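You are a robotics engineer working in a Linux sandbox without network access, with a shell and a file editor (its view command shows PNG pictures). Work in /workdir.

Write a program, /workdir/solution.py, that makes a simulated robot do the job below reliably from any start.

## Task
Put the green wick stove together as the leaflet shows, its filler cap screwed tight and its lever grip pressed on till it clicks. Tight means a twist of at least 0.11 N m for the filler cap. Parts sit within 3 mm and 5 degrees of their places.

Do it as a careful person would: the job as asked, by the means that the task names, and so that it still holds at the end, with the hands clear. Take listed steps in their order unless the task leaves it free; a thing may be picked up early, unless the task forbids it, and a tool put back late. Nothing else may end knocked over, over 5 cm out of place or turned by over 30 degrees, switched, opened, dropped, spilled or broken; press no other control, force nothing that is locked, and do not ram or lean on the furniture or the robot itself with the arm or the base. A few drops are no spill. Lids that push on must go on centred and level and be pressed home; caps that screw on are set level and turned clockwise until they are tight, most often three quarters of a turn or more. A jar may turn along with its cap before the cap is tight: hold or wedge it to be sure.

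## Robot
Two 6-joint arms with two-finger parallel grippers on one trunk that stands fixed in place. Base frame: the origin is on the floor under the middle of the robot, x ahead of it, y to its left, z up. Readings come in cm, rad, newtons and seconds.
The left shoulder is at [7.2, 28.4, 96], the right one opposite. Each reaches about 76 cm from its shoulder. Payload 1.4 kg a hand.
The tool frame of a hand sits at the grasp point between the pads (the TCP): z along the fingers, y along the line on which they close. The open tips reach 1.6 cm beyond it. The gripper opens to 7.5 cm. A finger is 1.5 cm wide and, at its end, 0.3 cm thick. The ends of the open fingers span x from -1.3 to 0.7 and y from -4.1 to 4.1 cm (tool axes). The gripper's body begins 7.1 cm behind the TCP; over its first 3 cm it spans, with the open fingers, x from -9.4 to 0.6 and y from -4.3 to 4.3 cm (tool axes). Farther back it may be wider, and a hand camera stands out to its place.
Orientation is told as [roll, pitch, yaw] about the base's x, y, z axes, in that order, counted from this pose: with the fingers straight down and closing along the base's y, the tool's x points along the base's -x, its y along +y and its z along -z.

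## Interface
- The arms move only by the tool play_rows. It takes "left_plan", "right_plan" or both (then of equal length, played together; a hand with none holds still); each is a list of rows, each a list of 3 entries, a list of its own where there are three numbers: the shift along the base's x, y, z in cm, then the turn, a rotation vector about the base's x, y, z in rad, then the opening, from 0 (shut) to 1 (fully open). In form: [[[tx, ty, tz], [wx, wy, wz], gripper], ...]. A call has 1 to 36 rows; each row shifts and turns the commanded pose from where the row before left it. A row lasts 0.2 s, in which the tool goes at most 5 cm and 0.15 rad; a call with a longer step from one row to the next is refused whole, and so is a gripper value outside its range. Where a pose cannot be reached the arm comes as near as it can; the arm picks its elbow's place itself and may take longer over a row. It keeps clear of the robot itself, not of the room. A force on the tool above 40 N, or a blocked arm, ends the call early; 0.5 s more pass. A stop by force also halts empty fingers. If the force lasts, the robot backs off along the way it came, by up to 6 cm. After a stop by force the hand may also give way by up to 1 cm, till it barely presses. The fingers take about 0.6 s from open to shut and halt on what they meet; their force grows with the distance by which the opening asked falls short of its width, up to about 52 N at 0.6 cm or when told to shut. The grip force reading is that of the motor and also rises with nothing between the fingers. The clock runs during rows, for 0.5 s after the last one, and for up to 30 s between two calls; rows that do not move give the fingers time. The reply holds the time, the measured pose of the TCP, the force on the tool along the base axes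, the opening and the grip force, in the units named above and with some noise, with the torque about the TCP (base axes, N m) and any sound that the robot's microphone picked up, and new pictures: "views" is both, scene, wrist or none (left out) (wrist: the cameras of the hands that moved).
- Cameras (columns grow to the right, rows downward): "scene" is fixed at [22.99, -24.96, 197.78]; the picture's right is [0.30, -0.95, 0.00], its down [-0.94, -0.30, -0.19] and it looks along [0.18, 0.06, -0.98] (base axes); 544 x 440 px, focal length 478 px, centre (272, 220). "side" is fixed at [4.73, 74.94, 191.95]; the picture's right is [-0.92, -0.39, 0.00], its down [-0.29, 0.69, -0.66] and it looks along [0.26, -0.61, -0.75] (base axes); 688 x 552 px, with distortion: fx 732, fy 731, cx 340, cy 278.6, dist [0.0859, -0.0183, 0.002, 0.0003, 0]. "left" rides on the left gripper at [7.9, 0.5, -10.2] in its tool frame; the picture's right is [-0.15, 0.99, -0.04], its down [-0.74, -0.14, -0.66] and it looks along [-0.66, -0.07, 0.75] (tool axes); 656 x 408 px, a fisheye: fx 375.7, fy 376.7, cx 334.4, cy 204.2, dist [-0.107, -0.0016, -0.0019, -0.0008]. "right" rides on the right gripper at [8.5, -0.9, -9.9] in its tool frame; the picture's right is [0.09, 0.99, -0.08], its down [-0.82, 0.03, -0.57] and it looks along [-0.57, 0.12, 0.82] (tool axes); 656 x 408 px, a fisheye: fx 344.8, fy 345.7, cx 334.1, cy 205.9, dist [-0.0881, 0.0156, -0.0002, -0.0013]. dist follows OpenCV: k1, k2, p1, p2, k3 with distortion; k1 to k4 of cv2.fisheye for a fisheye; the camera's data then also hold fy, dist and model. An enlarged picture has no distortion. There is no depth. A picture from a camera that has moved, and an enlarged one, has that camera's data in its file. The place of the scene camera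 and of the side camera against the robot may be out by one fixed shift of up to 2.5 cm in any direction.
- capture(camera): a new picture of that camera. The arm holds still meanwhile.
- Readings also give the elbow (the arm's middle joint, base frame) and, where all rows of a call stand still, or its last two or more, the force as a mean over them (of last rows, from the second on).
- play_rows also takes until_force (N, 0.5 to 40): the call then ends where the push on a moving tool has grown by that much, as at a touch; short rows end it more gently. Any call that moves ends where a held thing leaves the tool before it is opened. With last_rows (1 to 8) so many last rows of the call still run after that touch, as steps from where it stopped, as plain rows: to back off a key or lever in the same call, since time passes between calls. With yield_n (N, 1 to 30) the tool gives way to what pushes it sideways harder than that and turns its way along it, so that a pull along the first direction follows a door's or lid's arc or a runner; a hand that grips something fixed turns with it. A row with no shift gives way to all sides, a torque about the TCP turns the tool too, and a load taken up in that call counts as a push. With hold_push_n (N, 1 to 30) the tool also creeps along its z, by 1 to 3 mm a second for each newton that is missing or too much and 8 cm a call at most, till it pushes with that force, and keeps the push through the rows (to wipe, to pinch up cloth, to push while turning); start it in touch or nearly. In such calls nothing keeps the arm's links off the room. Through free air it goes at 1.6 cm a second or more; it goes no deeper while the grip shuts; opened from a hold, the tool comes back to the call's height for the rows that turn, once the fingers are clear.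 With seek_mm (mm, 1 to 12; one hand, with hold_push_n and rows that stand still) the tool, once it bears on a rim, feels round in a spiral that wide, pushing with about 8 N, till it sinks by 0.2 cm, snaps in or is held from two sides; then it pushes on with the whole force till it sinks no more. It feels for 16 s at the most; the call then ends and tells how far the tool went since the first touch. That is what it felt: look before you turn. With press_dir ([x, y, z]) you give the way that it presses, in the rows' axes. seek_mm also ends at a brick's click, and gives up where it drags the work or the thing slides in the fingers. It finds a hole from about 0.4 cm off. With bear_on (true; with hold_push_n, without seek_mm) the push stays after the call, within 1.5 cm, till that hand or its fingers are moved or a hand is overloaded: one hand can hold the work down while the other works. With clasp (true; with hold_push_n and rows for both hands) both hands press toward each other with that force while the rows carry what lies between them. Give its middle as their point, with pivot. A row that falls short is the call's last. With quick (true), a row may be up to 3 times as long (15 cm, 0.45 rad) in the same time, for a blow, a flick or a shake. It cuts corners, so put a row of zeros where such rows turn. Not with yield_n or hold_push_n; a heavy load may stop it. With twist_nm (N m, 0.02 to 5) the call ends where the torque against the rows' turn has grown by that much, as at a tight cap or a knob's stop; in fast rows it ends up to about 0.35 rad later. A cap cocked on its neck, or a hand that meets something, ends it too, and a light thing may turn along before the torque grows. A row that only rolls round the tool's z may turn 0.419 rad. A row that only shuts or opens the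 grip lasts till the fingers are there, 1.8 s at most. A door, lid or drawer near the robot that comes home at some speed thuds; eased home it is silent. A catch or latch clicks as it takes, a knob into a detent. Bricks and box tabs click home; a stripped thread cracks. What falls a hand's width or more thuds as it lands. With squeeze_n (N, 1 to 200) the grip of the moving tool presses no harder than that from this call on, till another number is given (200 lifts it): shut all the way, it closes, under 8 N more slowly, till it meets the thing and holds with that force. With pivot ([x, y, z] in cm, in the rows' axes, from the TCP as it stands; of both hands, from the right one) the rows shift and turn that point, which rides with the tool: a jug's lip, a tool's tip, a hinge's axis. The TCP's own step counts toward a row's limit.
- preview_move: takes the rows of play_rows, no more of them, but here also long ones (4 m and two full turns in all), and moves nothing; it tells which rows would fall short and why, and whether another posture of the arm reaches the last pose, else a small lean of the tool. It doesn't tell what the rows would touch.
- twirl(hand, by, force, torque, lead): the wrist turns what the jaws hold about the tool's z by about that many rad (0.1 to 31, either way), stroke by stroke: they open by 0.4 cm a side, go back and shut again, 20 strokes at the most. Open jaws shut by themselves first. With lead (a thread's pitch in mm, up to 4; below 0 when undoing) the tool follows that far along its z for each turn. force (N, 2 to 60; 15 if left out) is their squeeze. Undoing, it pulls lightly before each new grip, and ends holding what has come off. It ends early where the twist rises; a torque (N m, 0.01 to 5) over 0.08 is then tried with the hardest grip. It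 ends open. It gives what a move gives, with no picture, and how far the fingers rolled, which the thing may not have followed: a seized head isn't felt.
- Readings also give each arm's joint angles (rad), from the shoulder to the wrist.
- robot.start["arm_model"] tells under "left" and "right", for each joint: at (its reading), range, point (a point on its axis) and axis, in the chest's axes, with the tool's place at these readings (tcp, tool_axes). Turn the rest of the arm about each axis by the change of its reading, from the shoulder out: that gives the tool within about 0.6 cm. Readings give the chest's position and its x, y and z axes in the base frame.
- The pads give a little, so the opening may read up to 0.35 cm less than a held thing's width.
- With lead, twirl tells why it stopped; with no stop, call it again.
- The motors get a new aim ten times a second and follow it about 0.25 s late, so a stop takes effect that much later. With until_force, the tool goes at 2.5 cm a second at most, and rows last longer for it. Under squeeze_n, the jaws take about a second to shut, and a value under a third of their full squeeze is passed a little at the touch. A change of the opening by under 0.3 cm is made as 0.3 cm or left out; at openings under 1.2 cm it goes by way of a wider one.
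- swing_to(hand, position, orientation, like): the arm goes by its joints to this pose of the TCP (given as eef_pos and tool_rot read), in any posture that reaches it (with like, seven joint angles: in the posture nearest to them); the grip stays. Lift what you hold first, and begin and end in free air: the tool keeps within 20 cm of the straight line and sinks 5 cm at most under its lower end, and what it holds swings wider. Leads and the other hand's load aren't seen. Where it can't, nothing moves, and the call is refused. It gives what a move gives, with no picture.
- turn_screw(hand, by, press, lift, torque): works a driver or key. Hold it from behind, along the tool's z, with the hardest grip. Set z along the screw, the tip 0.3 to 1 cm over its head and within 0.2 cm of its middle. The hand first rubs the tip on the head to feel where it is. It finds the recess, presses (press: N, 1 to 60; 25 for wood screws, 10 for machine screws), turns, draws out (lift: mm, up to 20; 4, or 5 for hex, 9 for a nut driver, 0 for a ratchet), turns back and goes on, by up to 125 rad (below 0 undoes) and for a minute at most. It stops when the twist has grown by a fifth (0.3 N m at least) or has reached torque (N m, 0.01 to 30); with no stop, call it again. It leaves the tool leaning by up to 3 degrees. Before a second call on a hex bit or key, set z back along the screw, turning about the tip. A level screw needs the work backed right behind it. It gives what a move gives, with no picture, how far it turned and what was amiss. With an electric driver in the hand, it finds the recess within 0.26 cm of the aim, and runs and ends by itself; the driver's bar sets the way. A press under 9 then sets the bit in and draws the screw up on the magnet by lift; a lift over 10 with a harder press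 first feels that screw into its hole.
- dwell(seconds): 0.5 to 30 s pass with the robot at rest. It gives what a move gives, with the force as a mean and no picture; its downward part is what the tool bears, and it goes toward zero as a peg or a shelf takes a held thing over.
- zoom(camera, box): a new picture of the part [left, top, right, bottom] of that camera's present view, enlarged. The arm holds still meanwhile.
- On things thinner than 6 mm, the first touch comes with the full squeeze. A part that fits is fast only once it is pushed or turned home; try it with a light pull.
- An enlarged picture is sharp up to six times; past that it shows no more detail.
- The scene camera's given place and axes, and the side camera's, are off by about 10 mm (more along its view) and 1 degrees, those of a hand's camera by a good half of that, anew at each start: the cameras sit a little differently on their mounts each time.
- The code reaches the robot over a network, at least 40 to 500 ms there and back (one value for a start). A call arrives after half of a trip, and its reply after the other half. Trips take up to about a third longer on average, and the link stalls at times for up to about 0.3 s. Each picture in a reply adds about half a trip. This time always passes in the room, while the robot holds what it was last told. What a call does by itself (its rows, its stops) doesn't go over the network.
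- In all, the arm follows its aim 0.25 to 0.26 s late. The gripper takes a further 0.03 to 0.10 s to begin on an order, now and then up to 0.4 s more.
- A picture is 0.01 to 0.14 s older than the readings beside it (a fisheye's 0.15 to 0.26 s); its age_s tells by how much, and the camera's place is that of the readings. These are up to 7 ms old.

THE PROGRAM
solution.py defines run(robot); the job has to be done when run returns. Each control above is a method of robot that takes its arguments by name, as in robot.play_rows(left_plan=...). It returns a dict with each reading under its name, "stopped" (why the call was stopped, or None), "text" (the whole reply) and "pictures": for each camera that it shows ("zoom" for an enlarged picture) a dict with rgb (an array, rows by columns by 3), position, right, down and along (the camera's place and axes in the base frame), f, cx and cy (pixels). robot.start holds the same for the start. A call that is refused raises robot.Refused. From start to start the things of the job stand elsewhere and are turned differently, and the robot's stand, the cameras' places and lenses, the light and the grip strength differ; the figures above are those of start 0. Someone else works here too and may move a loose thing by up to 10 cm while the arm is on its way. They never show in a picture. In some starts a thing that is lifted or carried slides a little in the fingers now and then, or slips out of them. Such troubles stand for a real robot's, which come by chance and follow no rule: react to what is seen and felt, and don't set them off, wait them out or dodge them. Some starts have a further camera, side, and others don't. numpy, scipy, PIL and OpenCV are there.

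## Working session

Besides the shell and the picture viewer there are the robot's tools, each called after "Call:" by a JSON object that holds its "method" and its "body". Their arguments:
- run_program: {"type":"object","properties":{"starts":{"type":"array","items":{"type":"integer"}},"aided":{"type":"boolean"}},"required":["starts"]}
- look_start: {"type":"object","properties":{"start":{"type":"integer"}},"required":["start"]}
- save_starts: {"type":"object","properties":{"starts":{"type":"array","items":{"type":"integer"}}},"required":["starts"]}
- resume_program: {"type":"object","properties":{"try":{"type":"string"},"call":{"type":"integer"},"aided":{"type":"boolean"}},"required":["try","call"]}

Start 0 reads:
time_s: 0.0
left_eef_pos: [27.4, -2.0, 98.52]
left_tool_rot: [-0.005, -0.011, -0.001]
left_ft_force: [-0.3, -0.1, 0.6]
left_moment: [0.0, 0.01, 0.0]
left_finger_gap: 7.5
left_gripper_force: 0.1
left_joint angles: [0.895, 0.559, 0.0, 1.086, 1.487, 1.576, 0.892]
left_elbow: [16.01, 17.52, 118.39]
right_eef_pos: [17.37, -53.61, 98.37]
right_tool_rot: [-0.005, 0.0, 0.002]
right_ft_force: [0.0, 0.2, -0.1]
right_moment: [-0.02, -0.03, 0.01]
right_finger_gap: 7.5
right_gripper_force: 0.1
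right_joint angles: [-0.981, 0.04, 0.0, 1.772, 1.326, 1.574, -0.983]
right_elbow: [7.69, -32.49, 122.41]
chest position: [-0.0, 0.01, 96.01]
chest axes: [[1.0, 0.0, 0.0], [0.0, 1.0, 0.0], [0.0, 0.0, 1.0]]
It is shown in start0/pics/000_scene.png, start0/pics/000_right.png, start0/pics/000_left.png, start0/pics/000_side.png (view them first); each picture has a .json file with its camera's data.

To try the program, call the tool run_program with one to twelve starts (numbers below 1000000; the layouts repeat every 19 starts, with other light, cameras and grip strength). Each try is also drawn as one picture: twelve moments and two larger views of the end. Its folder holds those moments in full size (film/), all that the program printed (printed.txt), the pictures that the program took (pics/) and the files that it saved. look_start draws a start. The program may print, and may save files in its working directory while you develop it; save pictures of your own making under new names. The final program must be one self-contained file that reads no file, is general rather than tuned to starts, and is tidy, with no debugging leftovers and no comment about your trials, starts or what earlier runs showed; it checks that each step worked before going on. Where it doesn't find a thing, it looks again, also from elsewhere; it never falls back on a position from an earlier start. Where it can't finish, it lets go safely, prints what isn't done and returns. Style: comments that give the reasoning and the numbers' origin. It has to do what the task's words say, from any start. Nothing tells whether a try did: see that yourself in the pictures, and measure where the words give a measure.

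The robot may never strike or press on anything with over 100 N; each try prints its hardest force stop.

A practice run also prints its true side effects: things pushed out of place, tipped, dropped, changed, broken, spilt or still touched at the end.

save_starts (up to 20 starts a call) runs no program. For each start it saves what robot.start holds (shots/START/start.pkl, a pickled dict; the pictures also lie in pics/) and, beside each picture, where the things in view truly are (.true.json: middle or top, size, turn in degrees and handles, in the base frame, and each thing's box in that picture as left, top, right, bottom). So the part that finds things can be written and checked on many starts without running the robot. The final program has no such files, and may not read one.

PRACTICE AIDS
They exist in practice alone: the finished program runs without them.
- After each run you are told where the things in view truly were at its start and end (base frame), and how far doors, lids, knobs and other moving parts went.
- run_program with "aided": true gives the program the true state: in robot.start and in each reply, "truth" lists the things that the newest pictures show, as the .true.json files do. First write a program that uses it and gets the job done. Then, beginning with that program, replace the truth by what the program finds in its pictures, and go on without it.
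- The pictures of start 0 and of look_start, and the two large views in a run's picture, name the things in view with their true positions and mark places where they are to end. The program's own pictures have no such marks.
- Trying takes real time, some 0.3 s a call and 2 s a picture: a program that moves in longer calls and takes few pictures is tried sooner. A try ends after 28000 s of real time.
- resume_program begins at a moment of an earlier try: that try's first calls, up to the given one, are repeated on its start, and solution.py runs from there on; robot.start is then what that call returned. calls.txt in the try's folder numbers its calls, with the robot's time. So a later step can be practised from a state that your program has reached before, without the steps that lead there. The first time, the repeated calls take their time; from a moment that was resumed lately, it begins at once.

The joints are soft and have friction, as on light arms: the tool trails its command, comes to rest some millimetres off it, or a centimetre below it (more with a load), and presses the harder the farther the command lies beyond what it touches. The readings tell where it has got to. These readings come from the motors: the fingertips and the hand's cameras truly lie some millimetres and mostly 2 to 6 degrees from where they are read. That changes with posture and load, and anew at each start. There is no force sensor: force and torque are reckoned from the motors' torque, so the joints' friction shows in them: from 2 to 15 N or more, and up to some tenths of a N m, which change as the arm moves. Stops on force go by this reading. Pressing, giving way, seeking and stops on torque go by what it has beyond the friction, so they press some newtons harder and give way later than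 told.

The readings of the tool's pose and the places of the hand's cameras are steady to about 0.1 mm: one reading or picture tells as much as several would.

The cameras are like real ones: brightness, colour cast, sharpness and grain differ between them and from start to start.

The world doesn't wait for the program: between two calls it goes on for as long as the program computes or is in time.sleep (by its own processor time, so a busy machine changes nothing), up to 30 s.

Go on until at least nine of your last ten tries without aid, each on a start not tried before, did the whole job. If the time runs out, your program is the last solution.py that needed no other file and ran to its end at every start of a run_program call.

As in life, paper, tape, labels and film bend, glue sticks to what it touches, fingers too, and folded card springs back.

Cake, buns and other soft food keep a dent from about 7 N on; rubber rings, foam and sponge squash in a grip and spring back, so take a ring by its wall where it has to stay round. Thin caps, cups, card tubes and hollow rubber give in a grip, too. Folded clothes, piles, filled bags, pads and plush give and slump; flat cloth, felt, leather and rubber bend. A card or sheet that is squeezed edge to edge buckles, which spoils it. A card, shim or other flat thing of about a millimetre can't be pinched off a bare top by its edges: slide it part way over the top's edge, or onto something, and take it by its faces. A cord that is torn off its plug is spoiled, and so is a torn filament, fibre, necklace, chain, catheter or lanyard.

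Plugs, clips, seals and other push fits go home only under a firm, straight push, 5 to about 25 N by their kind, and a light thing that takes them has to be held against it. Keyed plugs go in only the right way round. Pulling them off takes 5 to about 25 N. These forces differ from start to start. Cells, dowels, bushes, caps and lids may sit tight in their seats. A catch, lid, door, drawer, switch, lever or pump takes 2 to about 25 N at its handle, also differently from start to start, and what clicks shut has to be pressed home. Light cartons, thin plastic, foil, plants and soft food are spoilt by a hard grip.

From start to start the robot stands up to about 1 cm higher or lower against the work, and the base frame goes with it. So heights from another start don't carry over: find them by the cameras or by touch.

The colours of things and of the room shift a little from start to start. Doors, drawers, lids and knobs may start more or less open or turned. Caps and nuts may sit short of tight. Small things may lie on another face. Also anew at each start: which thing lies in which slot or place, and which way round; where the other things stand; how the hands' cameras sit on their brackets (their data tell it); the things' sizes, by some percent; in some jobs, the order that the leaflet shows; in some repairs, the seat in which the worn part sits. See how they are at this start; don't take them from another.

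```bash
cd /workdir; ls -laR . | head -50; cat start0/pics/*.json; nproc; free -g; python3 -c "import cv2, scipy, numpy; print(cv2.__version__, scipy.__version__, numpy.__version__)"; pip list 2>/dev/null
```

```text
.:
total 16
drwxr-xr-x  4 agent agent 4096 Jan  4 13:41 .
drwxr-xr-x 22 root  root  4096 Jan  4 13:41 ..
drwxr-xr-x  2 agent agent 4096 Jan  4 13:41 pics
drwxr-xr-x  3 agent agent 4096 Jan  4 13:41 start0

./pics:
total 8
drwxr-xr-x 2 agent agent 4096 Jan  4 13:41 .
drwxr-xr-x 4 agent agent 4096 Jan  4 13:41 ..

./start0:
total 12
drwxr-xr-x 3 agent agent 4096 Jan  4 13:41 .
drwxr-xr-x 4 agent agent 4096 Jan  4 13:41 ..
drwxr-xr-x 2 agent agent 4096 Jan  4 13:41 pics

./start0/pics:
total 1736
drwxr-xr-x 2 agent agent   4096 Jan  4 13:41 .
drwxr-xr-x 3 agent agent   4096 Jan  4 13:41 ..
-rw-r--r-- 1 agent agent    272 Jan  1  1970 000_left.json
-rw-r--r-- 1 agent agent 414647 Jan  1  1970 000_left.png
-rw-r--r-- 1 agent agent    271 Jan  1  1970 000_right.json
-rw-r--r-- 1 agent agent 349158 Jan  1  1970 000_right.png
-rw-r--r-- 1 agent agent    196 Jan  1  1970 000_scene.json
-rw-r--r-- 1 agent agent 395679 Jan  1  1970 000_scene.png
-rw-r--r-- 1 agent agent    272 Jan  1  1970 000_side.json
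-rw-r--r-- 1 agent agent 584203 Jan  1  1970 000_side.png
{"position": [19.38, -1.51, 108.74], "right": [0.151, 0.9879, 0.0346], "down": [0.7324, -0.1353, 0.6672], "along": [0.6639, -0.0755, -0.744], "f": 375.7, "cx": 334.4, "cy": 204.2, "fy": 376.7, "dist": [-0.107, -0.0016, -0.0019, -0.0008], "model": "fisheye", "age_s": 0.25}{"position": [8.77, -54.5, 108.4], "right": [-0.0913, 0.993, 0.0752], "down": [0.8193, 0.0319, 0.5726], "along": [0.5661, 0.1139, -0.8164], "f": 344.8, "cx": 334.1, "cy": 205.9, "fy": 345.7, "dist": [-0.0881, 0.0156, -0.0002, -0.0013], "model": "fisheye", "age_s": 0.214}{"position": [22.99, -24.96, 197.78], "right": [0.3045, -0.9525, 0.0], "down": [-0.936, -0.2992, -0.1857], "along": [0.1768, 0.0565, -0.9826], "f": 477.7, "cx": 272.0, "cy": 220.0, "age_s": 0.052}{"position": [4.73, 74.94, 191.95], "right": [-0.921, -0.3896, 0.0], "down": [-0.2913, 0.6885, -0.6642], "along": [0.2588, -0.6117, -0.7476], "f": 732.0, "cx": 340.0, "cy": 278.6, "fy": 731.0, "dist": [0.0859, -0.0183, 0.002, 0.0003, 0], "model": "radial", "age_s": 0.046}2
               total        used        free      shared  buff/cache   available
Mem:               3           0           3           0           0           3
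Swap:              0           0           0
4.12.0 1.16.1 2.3.5
```

View /workdir/start0/pics/000_scene.png

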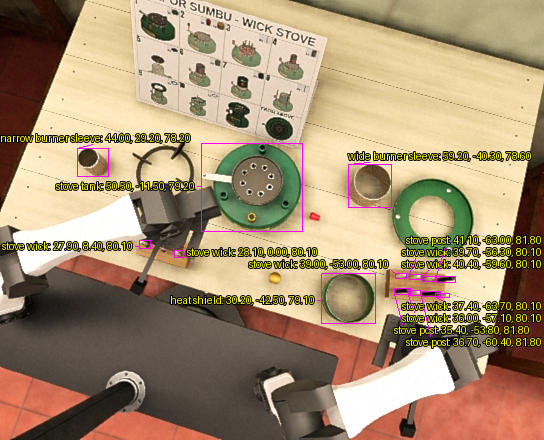

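View /workdir/start0/pics/000_right.png

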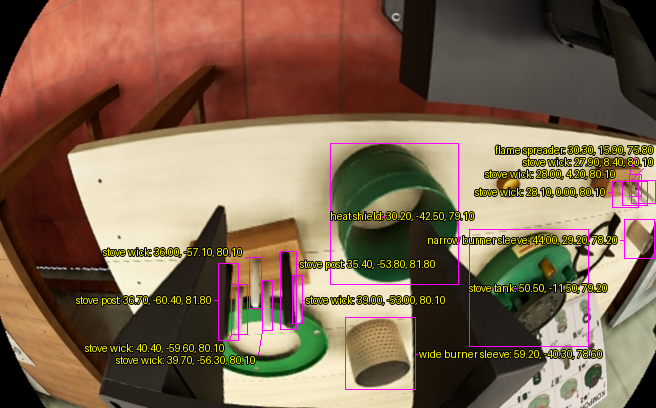

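View /workdir/start0/pics/000_left.png

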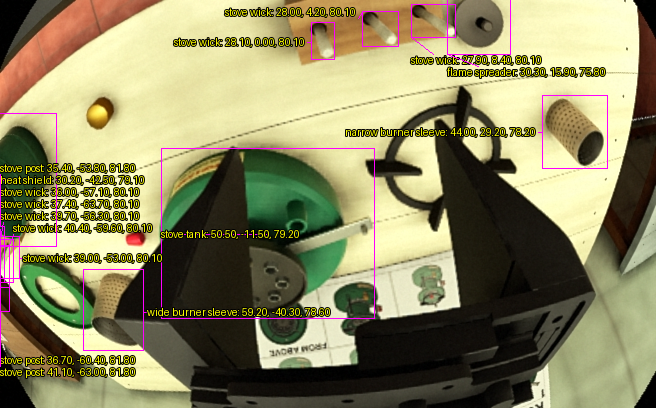

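View /workdir/start0/pics/000_side.png

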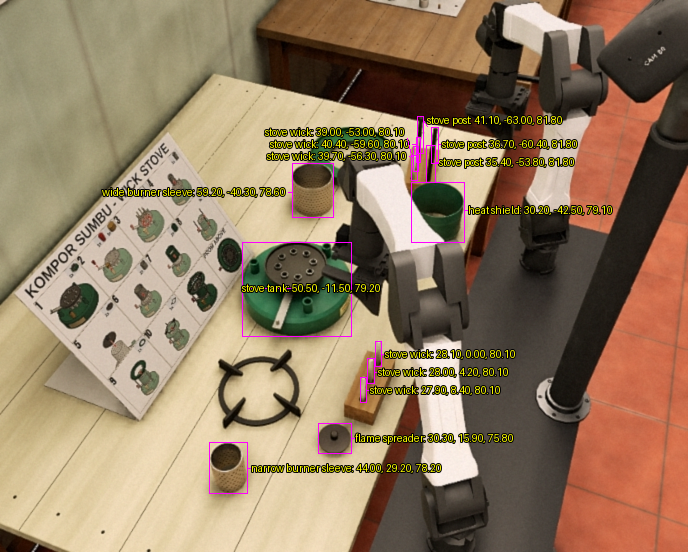

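Call:
{"method": "save_starts", "body": {"starts": [0,1,2,3,4,5,6,7,8,9,10,11,12,13,14,15,16,17,18]}}

```text
shots/0: start.pkl, pics/000_scene.true.json, pics/000_right.true.json, pics/000_left.true.json, pics/000_side.true.json
shots/1: start.pkl, pics/000_scene.true.json, pics/000_right.true.json, pics/000_left.true.json, pics/000_side.true.json
shots/2: start.pkl, pics/000_scene.true.json, pics/000_right.true.json, pics/000_left.true.json, pics/000_side.true.json
shots/3: start.pkl, pics/000_scene.true.json, pics/000_right.true.json, pics/000_left.true.json, pics/000_side.true.json
shots/4: start.pkl, pics/000_scene.true.json, pics/000_right.true.json, pics/000_left.true.json, pics/000_side.true.json
shots/5: start.pkl, pics/000_scene.true.json, pics/000_right.true.json, pics/000_left.true.json, pics/000_side.true.json
shots/6: start.pkl, pics/000_scene.true.json, pics/000_right.true.json, pics/000_left.true.json, pics/000_side.true.json
shots/7: start.pkl, pics/000_scene.true.json, pics/000_right.true.json, pics/000_left.true.json, pics/000_side.true.json
shots/8: start.pkl, pics/000_scene.true.json, pics/000_right.true.json, pics/000_left.true.json, pics/000_side.true.json
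shots/9: start.pkl, pics/000_scene.true.json, pics/000_right.true.json, pics/000_left.true.json, pics/000_side.true.json
shots/10: start.pkl, pics/000_scene.true.json, pics/000_right.true.json, pics/000_left.true.json, pics/000_side.true.json
shots/11: start.pkl, pics/000_scene.true.json, pics/000_right.true.json, pics/000_left.true.json, pics/000_side.true.json
shots/12: start.pkl, pics/000_scene.true.json, pics/000_right.true.json, pics/000_left.true.json, pics/000_side.true.json
shots/13: start.pkl, pics/000_scene.true.json, pics/000_right.true.json, pics/000_left.true.json, pics/000_side.true.json
shots/14: start.pkl, pics/000_scene.true.json, pics/000_right.true.json, pics/000_left.true.json, pics/000_side.true.json
shots/15: start.pkl, pics/000_scene.true.json, pics/000_right.true.json, pics/000_left.true.json, pics/000_side.true.json
shots/16: start.pkl, pics/000_scene.true.json, pics/000_right.true.json, pics/000_left.true.json, pics/000_side.true.json
shots/17: start.pkl, pics/000_scene.true.json, pics/000_right.true.json, pics/000_left.true.json, pics/000_side.true.json
shots/18: start.pkl, pics/000_scene.true.json, pics/000_right.true.json, pics/000_left.true.json, pics/000_side.true.json
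```

```bash
cd /workdir; cat > solution.py <<'EOF'
import numpy as np, pickle
def run(robot):
    s = robot.start
    print({k:v for k,v in s.items() if k not in ('pictures',)})
    print(dir(robot))
    for box in ([125,0,330,150],[130,0,230,80],[220,10,325,95],[130,50,230,130],[210,60,315,145]):
        r = robot.zoom(camera='scene', box=box)
    print({k:v for k,v in r.items() if k not in ('pictures',)})
    print({k:v for k,v in r['pictures']['zoom'].items() if k!='rgb'}, r['pictures']['zoom']['rgb'].shape)
    for box in ([10,120,250,430],[20,220,140,340],[110,140,230,260],[80,300,200,420],[140,220,260,340],[235,225,360,345]):
        r = robot.zoom(camera='side', box=box)
    r = robot.zoom(camera='scene', box=[195,135,315,240])
EOF
```

```text
(no output)
```

Call:
{"method": "run_program", "body": {"starts": [0], "aided": true}}

```text
start 0: the program ran to its end; ended at 3 s after 12 calls; force stops 0; side effects: none; picture: runs/002_start0/film.png
truly, at the start (base frame, cm): stove tank middle [50.5, -11.5, 79.2], turned -81.0 degrees; stove wick middle [28.0, 4.2, 80.1], turned 105.0 degrees; stove wick middle [40.4, -59.6, 80.1], turned 179.0 degrees; stove wick middle [39.7, -56.3, 80.1], turned 44.0 degrees; stove wick middle [39.0, -53.0, 80.1], turned -53.0 degrees; stove wick middle [37.4, -63.7, 80.1], turned 39.0 degrees; stove wick middle [27.9, 8.4, 80.1], turned -17.0 degrees; stove wick middle [36.0, -57.1, 80.1], turned 74.0 degrees; stove wick middle [28.1, 0.0, 80.1], turned -172.0 degrees; narrow burner sleeve middle [44.0, 29.2, 78.2], turned 163.0 degrees; wide burner sleeve middle [59.2, -40.3, 78.6], turned -24.0 degrees; heat shield middle [30.2, -42.5, 79.1], turned 149.0 degrees; flame spreader middle [30.3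, 15.9, 75.8], turned 24.0 degrees; stove post middle [35.4, -53.8, 81.8], turned -132.0 degrees; stove post middle [36.7, -60.4, 81.8], turned -91.0 degrees; stove post middle [41.1, -63.0, 81.8], turned -69.0 degrees
truly, at the end (base frame, cm): stove tank middle [50.5, -11.5, 79.2], turned -81.0 degrees; stove wick middle [28.0, 4.2, 80.1], turned 105.0 degrees; stove wick middle [40.4, -59.6, 80.1], turned 179.0 degrees; stove wick middle [39.7, -56.3, 80.1], turned 44.0 degrees; stove wick middle [39.0, -53.0, 80.1], turned -53.0 degrees; stove wick middle [37.4, -63.7, 80.1], turned 39.0 degrees; stove wick middle [27.9, 8.4, 80.1], turned -17.0 degrees; stove wick middle [36.0, -57.1, 80.1], turned 74.0 degrees; stove wick middle [28.1, 0.0, 80.1], turned -172.0 degrees; narrow burner sleeve middle [44.0, 29.2, 78.2], turned 163.0 degrees; wide burner sleeve middle [59.2, -40.3, 78.6], turned -24.0 degrees; heat shield middle [30.2, -42.5, 79.1], turned 149.0 degrees; flame spreader middle [30.3, 15.9, 75.8], turned 24.0 degrees; stove post middle [35.4, -53.8, 81.8], turned -132.0 degrees; stove post middle [36.7, -60.4, 81.8], turned -91.0 degrees; stove post middle [41.1, -63.0, 81.8], turned -69.0 degrees
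s an f, cx and cy of its own', '5.18 times; it has an f, cx and cy of its own': '', 'truth': [{'name': 'stove tank', 'centre': [50.5, -11.5, 79.2], 'size': [25.6, 22.6, 9.6], 'yaw': -81.0, 'tilt': 0, 'foot_top_z': [74.4, 84.0]}, {'name': 'stove wick', 'centre': [28.0, 4.2, 80.1], 'size': [0.8, 0.8, 10.3], 'yaw': 105.0, 'tilt': 0, 'foot_top_z': [75.0, 85.3]}, {'name': 'stove wick', 'centre': [40.4, -59.6, 80.1], 'size': [0.8, 0.8, 10.3], 'yaw': 179.0, 'tilt': 0, 'foot_top_z': [75.0, 85.3]}, {'name': 'stove wick', 'centre': [39.7, -56.3, 80.1], 'size': [0.8, 0.8, 10.3], 'yaw': 44.0, 'tilt': 0, 'foot_top_z': [75.0, 85.3]}, {'name': 'stove wick', 'centre': [39.0, -53.0, 80.1], 'size': [0.8, 0.8, 10.3], 'yaw': -53.0, 'tilt': 0, 'foot_top_z': [75.0, 85.3]}, {'name': 'stove wick', 'centre': [37.4, -63.7, 80.1], 'size': [0.8, 0.8, 10.3], 'yaw': 39.0, 'tilt': 0, 'foot_top_z': [75.0, 85.3]}, {'name': 'stove wick', 'centre': [27.9, 8.4, 80.1], 'size': [0.8, 0.8, 10.3], 'yaw': -17.0, 'tilt': 0, 'foot_top_z': [75.0, 85.3]}, {'name': 'stove wick', 'centre': [36.0, -57.1, 80.1], 'size': [0.8, 0.8, 10.3], 'yaw': 74.0, 'tilt': 0, 'foot_top_z': [75.0, 85.3]}, {'name': 'stove wick', 'centre': [28.1, 0.0, 80.1], 'size': [0.8, 0.8, 10.3], 'yaw': -172.0, 'tilt': 0, 'foot_top_z': [75.0, 85.3]}, {'name': 'narrow burner sleeve', 'centre': [44.0, 29.2, 78.2], 'size': [5.5, 5.5, 7.5], 'yaw': 163.0, 'tilt': 0, 'foot_top_z': [74.4, 81.9]}, {'name': 'wide burner sleeve', 'centre': [59.2, -40.3, 78.6], 'size': [9.4, 9.4, 8.5], 'yaw': -24.0, 'tilt': 0, 'foot_top_z': [74.4, 82.9]}, {'name': 'heat shield', 'centre': [30.2, -42.5, 79.1], 'size': [11.7, 11.7, 9.4], 'yaw': 149.0, 'tilt': 0, 'foot_top_z': [74.4, 83.8]}, {'name': 'flame spreader', 'centre': [30.3, 15.9, 75.8], 'size': [5.8, 5.8, 2.7], 'yaw':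 24.0, 'tilt': 0, 'foot_top_z': [74.4, 77.1]}, {'name': 'stove post', 'centre': [35.4, -53.8, 81.8], 'size': [1.1, 1.1, 13.6], 'yaw': -132.0, 'tilt': 0, 'foot_top_z': [75.0, 88.6]}, {'name': 'stove post', 'centre': [36.7, -60.4, 81.8], 'size': [1.1, 1.1, 13.6], 'yaw': -91.0, 'tilt': 0, 'foot_top_z': [75.0, 88.6]}, {'name': 'stove post', 'centre': [41.1, -63.0, 81.8], 'size': [1.1, 1.1, 13.6], 'yaw': -69.0, 'tilt': 0, 'foot_top_z': [75.0, 88.6]}]}
{'position': array([ 22.99, -24.96, 197.78]), 'right': array([ 0.3045, -0.9525,  0.    ]), 'down': array([-0.936 , -0.2992, -0.1857]), 'along': array([ 0.1768,  0.0565, -0.9826]), 'f': 2472.9, 'cx': 321.2, 'cy': 828.2, 'age_s': 0.039} (440, 544, 3)
```

```bash
cd /workdir; ls -R runs | head -60; head -c 6000 runs/002_start0/printed.txt; cat runs/002_start0/calls.txt; ls shots/1/pics; cat shots/0/pics/000_scene.true.json
```

```text
runs:
002_start0

runs/002_start0:
calls.txt
film
film.png
pics
printed.txt
solution.py

runs/002_start0/film:
00_0s.png
01_0s.png
02_0s.png
03_0s.png
04_0s.png
05_0s.png
06_3s.png
07_3s.png
08_3s.png
09_3s.png
10_3s.png
11_3s.png

runs/002_start0/pics:
000_left.json
000_left.png
000_right.json
000_right.png
000_scene.json
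000_scene.png
000_side.json
000_side.png
001_zoom.json
001_zoom.png
002_zoom.json
002_zoom.png
003_zoom.json
003_zoom.png
004_zoom.json
004_zoom.png
005_zoom.json
005_zoom.png
006_zoom.json
006_zoom.png
007_zoom.json
007_zoom.png
008_zoom.json
008_zoom.png
009_zoom.json
009_zoom.png
010_zoom.json
010_zoom.png
011_zoom.json
011_zoom.png
012_zoom.json
012_zoom.png
{'stopped': None, 'text': 'time_s: 0.0\nleft_eef_pos: [27.4, -2.0, 98.52]\nleft_tool_rot: [-0.005, -0.011, -0.001]\nleft_ft_force: [-0.3, -0.1, 0.6]\nleft_moment: [0.0, 0.01, 0.0]\nleft_finger_gap: 7.5\nleft_gripper_force: 0.1\nleft_joint angles: [0.895, 0.559, 0.0, 1.086, 1.487, 1.576, 0.892]\nleft_elbow: [16.01, 17.52, 118.39]\nright_eef_pos: [17.37, -53.61, 98.37]\nright_tool_rot: [-0.005, 0.0, 0.002]\nright_ft_force: [0.0, 0.2, -0.1]\nright_moment: [-0.02, -0.03, 0.01]\nright_finger_gap: 7.5\nright_gripper_force: 0.1\nright_joint angles: [-0.981, 0.04, 0.0, 1.772, 1.326, 1.574, -0.983]\nright_elbow: [7.69, -32.49, 122.41]\nchest position: [-0.0, 0.01, 96.01]\nchest axes: [[1.0, 0.0, 0.0], [0.0, 1.0, 0.0], [0.0, 0.0, 1.0]]', 'time_s': 0.0, 'left_eef_pos': [27.4, -2.0, 98.52], 'left_tool_rot': [-0.005, -0.011, -0.001], 'left_ft_force': [-0.3, -0.1, 0.6], 'left_moment': [0.0, 0.01, 0.0], 'left_finger_gap': 7.5, 'left_gripper_force': 0.1, 'left_joint angles': [0.895, 0.559, 0.0, 1.086, 1.487, 1.576, 0.892], 'left_elbow': [16.01, 17.52, 118.39], 'right_eef_pos': [17.37, -53.61, 98.37], 'right_tool_rot': [-0.005, 0.0, 0.002], 'right_ft_force': [0.0, 0.2, -0.1], 'right_moment': [-0.02, -0.03, 0.01], 'right_finger_gap': 7.5, 'right_gripper_force': 0.1, 'right_joint angles': [-0.981, 0.04, 0.0, 1.772, 1.326, 1.574, -0.983], 'right_elbow': [7.69, -32.49, 122.41], 'chest position': [-0.0, 0.01, 96.01], 'chest axes': [[1.0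, 0.0, 0.0], [0.0, 1.0, 0.0], [0.0, 0.0, 1.0]], 'truth': [{'name': 'stove tank', 'centre': [50.5, -11.5, 79.2], 'size': [25.6, 22.6, 9.6], 'yaw': -81.0, 'tilt': 0, 'foot_top_z': [74.4, 84.0]}, {'name': 'stove wick', 'centre': [28.0, 4.2, 80.1], 'size': [0.8, 0.8, 10.3], 'yaw': 105.0, 'tilt': 0, 'foot_top_z': [75.0, 85.3]}, {'name': 'stove wick', 'centre': [40.4, -59.6, 80.1], 'size': [0.8, 0.8, 10.3], 'yaw': 179.0, 'tilt': 0, 'foot_top_z': [75.0, 85.3]}, {'name': 'stove wick', 'centre': [39.7, -56.3, 80.1], 'size': [0.8, 0.8, 10.3], 'yaw': 44.0, 'tilt': 0, 'foot_top_z': [75.0, 85.3]}, {'name': 'stove wick', 'centre': [39.0, -53.0, 80.1], 'size': [0.8, 0.8, 10.3], 'yaw': -53.0, 'tilt': 0, 'foot_top_z': [75.0, 85.3]}, {'name': 'stove wick', 'centre': [37.4, -63.7, 80.1], 'size': [0.8, 0.8, 10.3], 'yaw': 39.0, 'tilt': 0, 'foot_top_z': [75.0, 85.3]}, {'name': 'stove wick', 'centre': [27.9, 8.4, 80.1], 'size': [0.8, 0.8, 10.3], 'yaw': -17.0, 'tilt': 0, 'foot_top_z': [75.0, 85.3]}, {'name': 'stove wick', 'centre': [36.0, -57.1, 80.1], 'size': [0.8, 0.8, 10.3], 'yaw': 74.0, 'tilt': 0, 'foot_top_z': [75.0, 85.3]}, {'name': 'stove wick', 'centre': [28.1, 0.0, 80.1], 'size': [0.8, 0.8, 10.3], 'yaw': -172.0, 'tilt': 0, 'foot_top_z': [75.0, 85.3]}, {'name': 'narrow burner sleeve', 'centre': [44.0, 29.2, 78.2], 'size': [5.5, 5.5, 7.5], 'yaw': 163.0, 'tilt': 0, 'foot_top_z': [74.4, 81.9]}, {'name': 'wide burner sleeve', 'centre': [59.2, -40.3, 78.6], 'size': [9.4, 9.4, 8.5], 'yaw': -24.0, 'tilt': 0, 'foot_top_z': [74.4, 82.9]}, {'name': 'heat shield', 'centre': [30.2, -42.5, 79.1], 'size': [11.7, 11.7, 9.4], 'yaw': 149.0, 'tilt': 0, 'foot_top_z': [74.4, 83.8]}, {'name': 'flame spreader', 'centre': [30.3, 15.9, 75.8], 'size': [5.8, 5.8, 2.7], 'yaw': 24.0, 'tilt': 0, 'foot_top_z': [74.4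, 77.1]}, {'name': 'stove post', 'centre': [35.4, -53.8, 81.8], 'size': [1.1, 1.1, 13.6], 'yaw': -132.0, 'tilt': 0, 'foot_top_z': [75.0, 88.6]}, {'name': 'stove post', 'centre': [36.7, -60.4, 81.8], 'size': [1.1, 1.1, 13.6], 'yaw': -91.0, 'tilt': 0, 'foot_top_z': [75.0, 88.6]}, {'name': 'stove post', 'centre': [41.1, -63.0, 81.8], 'size': [1.1, 1.1, 13.6], 'yaw': -69.0, 'tilt': 0, 'foot_top_z': [75.0, 88.6]}], 'arm_model': {'left': {'at': [0.895, 0.55833, 0.0, 1.08577, 1.48737, 1.57568, 0.89239], 'range': [[-2.58309, 3.01942], [-1.53589, 2.05949], [0.0, 0.0], [0.03491, 3.05433], [-1.53589, 1.53589], [0.03491, 3.10669], [-2.05949, 2.05949]], 'point': [[6.0, 30.0, -4.09], [7.25, 28.44, 0.0], [7.25, 28.44, 0.0], [16.0, 17.53, 22.39], [31.56, -1.88, 26.58], [34.08, -5.02, 19.22], [31.64, -1.95, 15.65]], 'axis': [[0.0, 0.0, -1.0], [0.7802, 0.6255, 0.0], [0.0, 0.0, 0.0], [0.7802, 0.6255, 0.0], [0.7802, 0.6255, 0.0], [0.6255, -0.7802, 0.0102], [-0.0102, 0.0049, 0.9999]], 'slides': [False, False, False, False, False, False, False], 'tcp': [27.38, -2.01, 2.51], 'tool_axes': [[-0.9999, 0.0026, -0.0102], [0.0026, 1.0, -0.0049], [0.0102, -0.0049, -0.9999]]}, 'right': {'at': [-0.98053, 0.03944, 0.0, 1.77064, 1.3261, 1.57359, -0.98192], 'range': [[-2.58309, 3.01942], [-1.53589, 2.05949], [0.0, 0.0], [0.03491, 3.05433], [-1.53589, 1.53589], [0.03491, 3.10669], [-2.05949, 2.05949]], 'point': [[6.0, -30.0, -4.09], [7.12, -31.66, 0.0], [7.12, -31.66, 0.0], [7.69, -32.53, 26.38], [21.73, -53.48, 26.4], [23.95, -56.8, 19.02], [21.76, -53.54, 15.47]], 'axis': [[0.0, 0.0, 1.0], [0.8308, 0.5566, 0.0], [0.0, 0.0, 0.0], [0.8308, 0.5566, 0.0], [0.8308, 0.5566, 0.0], [-0.5566, 0.8308, -0.0053], [0.0006, -0.006, -1.0]], 'slides': [False, False, False, False, False, False, False], 'tcp': [17.36, -53.62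, 2.37], 'tool_axes': [[-1.0, -0.0014, -0.0006], [-0.0014, 1.0, -0.006], [0.0006, -0.006, -1.0]]}}}
['Refused', '__class__', '__copy__', '__deepcopy__', '__delattr__', '__dict__', '__dir__', '__doc__', '__eq__', '__firstlineno__', '__format__', '__ge__', '__getattr__', '__getattribute__', '__getstate__', '__gt__', '__hash__', '__init__', '__init_subclass__', '__le__', '__lt__', '__module__', '__ne__', '__new__', '__reduce__', '__reduce_ex__', '__repr__', '__setattr__', '__sizeof__', '__static_attributes__', '__str__', '__subclasshook__', '__weakref__', '_answer', '_n', 'start']
{'stopped': None, 'text': '5.18 times; it has an f, cx and cy of its own', '5.18 times; it has an f, cx and cy of its own': '', 'truth': [{'name': 'stove tank', 'centre': [50.5, -11.5, 79.2], 'size': [25.6, 22.6, 9.6], 'yaw': -81.0, 'tilt': 0, 'foot_top_z': [74.4, 84.0]}, {'name': 'stove wick', 'centre': [28.0, 4.2, 80.1], 'size': [0.8, 0.8, 10.3], 'yaw': 105.0, 'tilt':1 0.1 s zoom
2 0.3 s zoom
3 0.6 s zoom
4 0.8 s zoom
5 1.0 s zoom
6 1.2 s zoom
7 1.5 s zoom
8 1.7 s zoom
9 1.9 s zoom
10 2.1 s zoom
11 2.4 s zoom
12 2.6 s zoom
000_left.json
000_left.png
000_left.true.json
000_right.json
000_right.png
000_right.true.json
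000_scene.json
000_scene.png
000_scene.true.json
000_side.json
000_side.png
000_side.true.json
{"time_s": 0.0, "things": [{"name": "stove tank", "centre": [50.5, -11.5, 79.2], "size": [25.6, 22.6, 9.6], "yaw": -81.0, "tilt": 0, "foot_top_z": [74.4, 84.0], "box": [201, 143, 302, 231]}, {"name": "stove wick", "centre": [28.0, 4.2, 80.1], "size": [0.8, 0.8, 10.3], "yaw": 105.0, "tilt": 0, "foot_top_z": [75.0, 85.3]}, {"name": "stove wick", "centre": [40.4, -59.6, 80.1], "size": [0.8, 0.8, 10.3], "yaw": 179.0, "tilt": 0, "foot_top_z": [75.0, 85.3], "box": [422, 276, 435, 281]}, {"name": "stove wick", "centre": [39.7, -56.3, 80.1], "size": [0.8, 0.8, 10.3], "yaw": 44.0, "tilt": 0, "foot_top_z": [75.0, 85.3], "box": [409, 274, 421, 279]}, {"name": "stove wick", "centre": [39.0, -53.0, 80.1], "size": [0.8, 0.8, 10.3], "yaw": -53.0, "tilt": 0, "foot_top_z": [75.0, 85.3], "box": [395, 273, 406, 278]}, {"name": "stove wick", "centre": [37.4, -63.7, 80.1], "size": [0.8, 0.8, 10.3], "yaw": 39.0, "tilt": 0, "foot_top_z": [75.0, 85.3], "box": [435, 293, 449, 297]}, {"name": "stove wick", "centre": [27.9, 8.4, 80.1], "size": [0.8, 0.8, 10.3], "yaw": -17.0, "tilt": 0, "foot_top_z": [75.0, 85.3], "box": [139, 240, 150, 248]}, {"name": "stove wick", "centre": [36.0, -57.1, 80.1], "size": [0.8, 0.8, 10.3], "yaw": 74.0, "tilt": 0, "foot_top_z": [75.0, 85.3], "box": [408, 290, 420, 295]}, {"name": "stove wick", "centre": [28.1, 0.0, 80.1], "size": [0.8, 0.8, 10.3], "yaw": -172.0, "tilt": 0, "foot_top_z": [75.0, 85.3], "box": [174, 250, 183, 257]}, {"name": "narrow burner sleeve", "centre": [44.0, 29.2, 78.2], "size": [5.5, 5.5, 7.5], "yaw": 163.0, "tilt": 0, "foot_top_z": [74.4, 81.9], "box": [77, 148, 108, 176]}, {"name": "wide burner sleeve", "centre": [59.2, -40.3, 78.6], "size": [9.4, 9.4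, 8.5], "yaw": -24.0, "tilt": 0, "foot_top_z": [74.4, 82.9], "box": [348, 164, 391, 207]}, {"name": "heat shield", "centre": [30.2, -42.5, 79.1], "size": [11.7, 11.7, 9.4], "yaw": 149.0, "tilt": 0, "foot_top_z": [74.4, 83.8], "box": [321, 273, 375, 323]}, {"name": "flame spreader", "centre": [30.3, 15.9, 75.8], "size": [5.8, 5.8, 2.7], "yaw": 24.0, "tilt": 0, "foot_top_z": [74.4, 77.1]}, {"name": "stove post", "centre": [35.4, -53.8, 81.8], "size": [1.1, 1.1, 13.6], "yaw": -132.0, "tilt": 0, "foot_top_z": [75.0, 88.6], "box": [394, 288, 410, 294]}, {"name": "stove post", "centre": [36.7, -60.4, 81.8], "size": [1.1, 1.1, 13.6], "yaw": -91.0, "tilt": 0, "foot_top_z": [75.0, 88.6], "box": [421, 291, 440, 296]}, {"name": "stove post", "centre": [41.1, -63.0, 81.8], "size": [1.1, 1.1, 13.6], "yaw": -69.0, "tilt": 0, "foot_top_z": [75.0, 88.6], "box": [436, 276, 455, 282]}]}
```

View /workdir/runs/002_start0/pics/001_zoom.png

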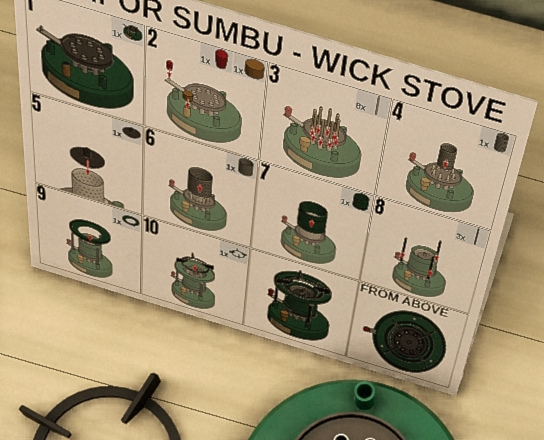

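```bash
cd /workdir; mkdir -p tools tmp; cat > tools/mont.py <<'EOF'
import sys, cv2, numpy as np
def mont(files, out, cols=2, scale=1.0):
    ims=[cv2.imread(f) if isinstance(f,str) else f for f in files]
    ims=[cv2.resize(i,None,fx=scale,fy=scale,interpolation=cv2.INTER_AREA if scale<1 else cv2.INTER_CUBIC) for i in ims]
    h=max(i.shape[0] for i in ims); w=max(i.shape[1] for i in ims)
    rows=(len(ims)+cols-1)//cols
    o=np.zeros((rows*h,cols*w,3),np.uint8)
    for k,i in enumerate(ims):
        i=i.copy()
        if isinstance(files[k],str):
            cv2.putText(i,'/'.join(files[k].split('/')[-3::2])[-26:-4],(3,12),cv2.FONT_HERSHEY_SIMPLEX,0.4,(255,0,255),1)
        o[k//cols*h:k//cols*h+i.shape[0],k%cols*w:k%cols*w+i.shape[1]]=i
    cv2.imwrite(out,o)
if __name__=='__main__':
    mont(sys.argv[4:],sys.argv[1],int(sys.argv[2]),float(sys.argv[3]))
EOF
python3 tools/mont.py tmp/a.png 2 1.3 runs/002_start0/pics/00[2-5]_zoom.png; python3 tools/mont.py tmp/b.png 2 1.0 runs/002_start0/pics/00[7-9]_zoom.png runs/002_start0/pics/01[0-2]_zoom.png
```

```text
(no output)
```

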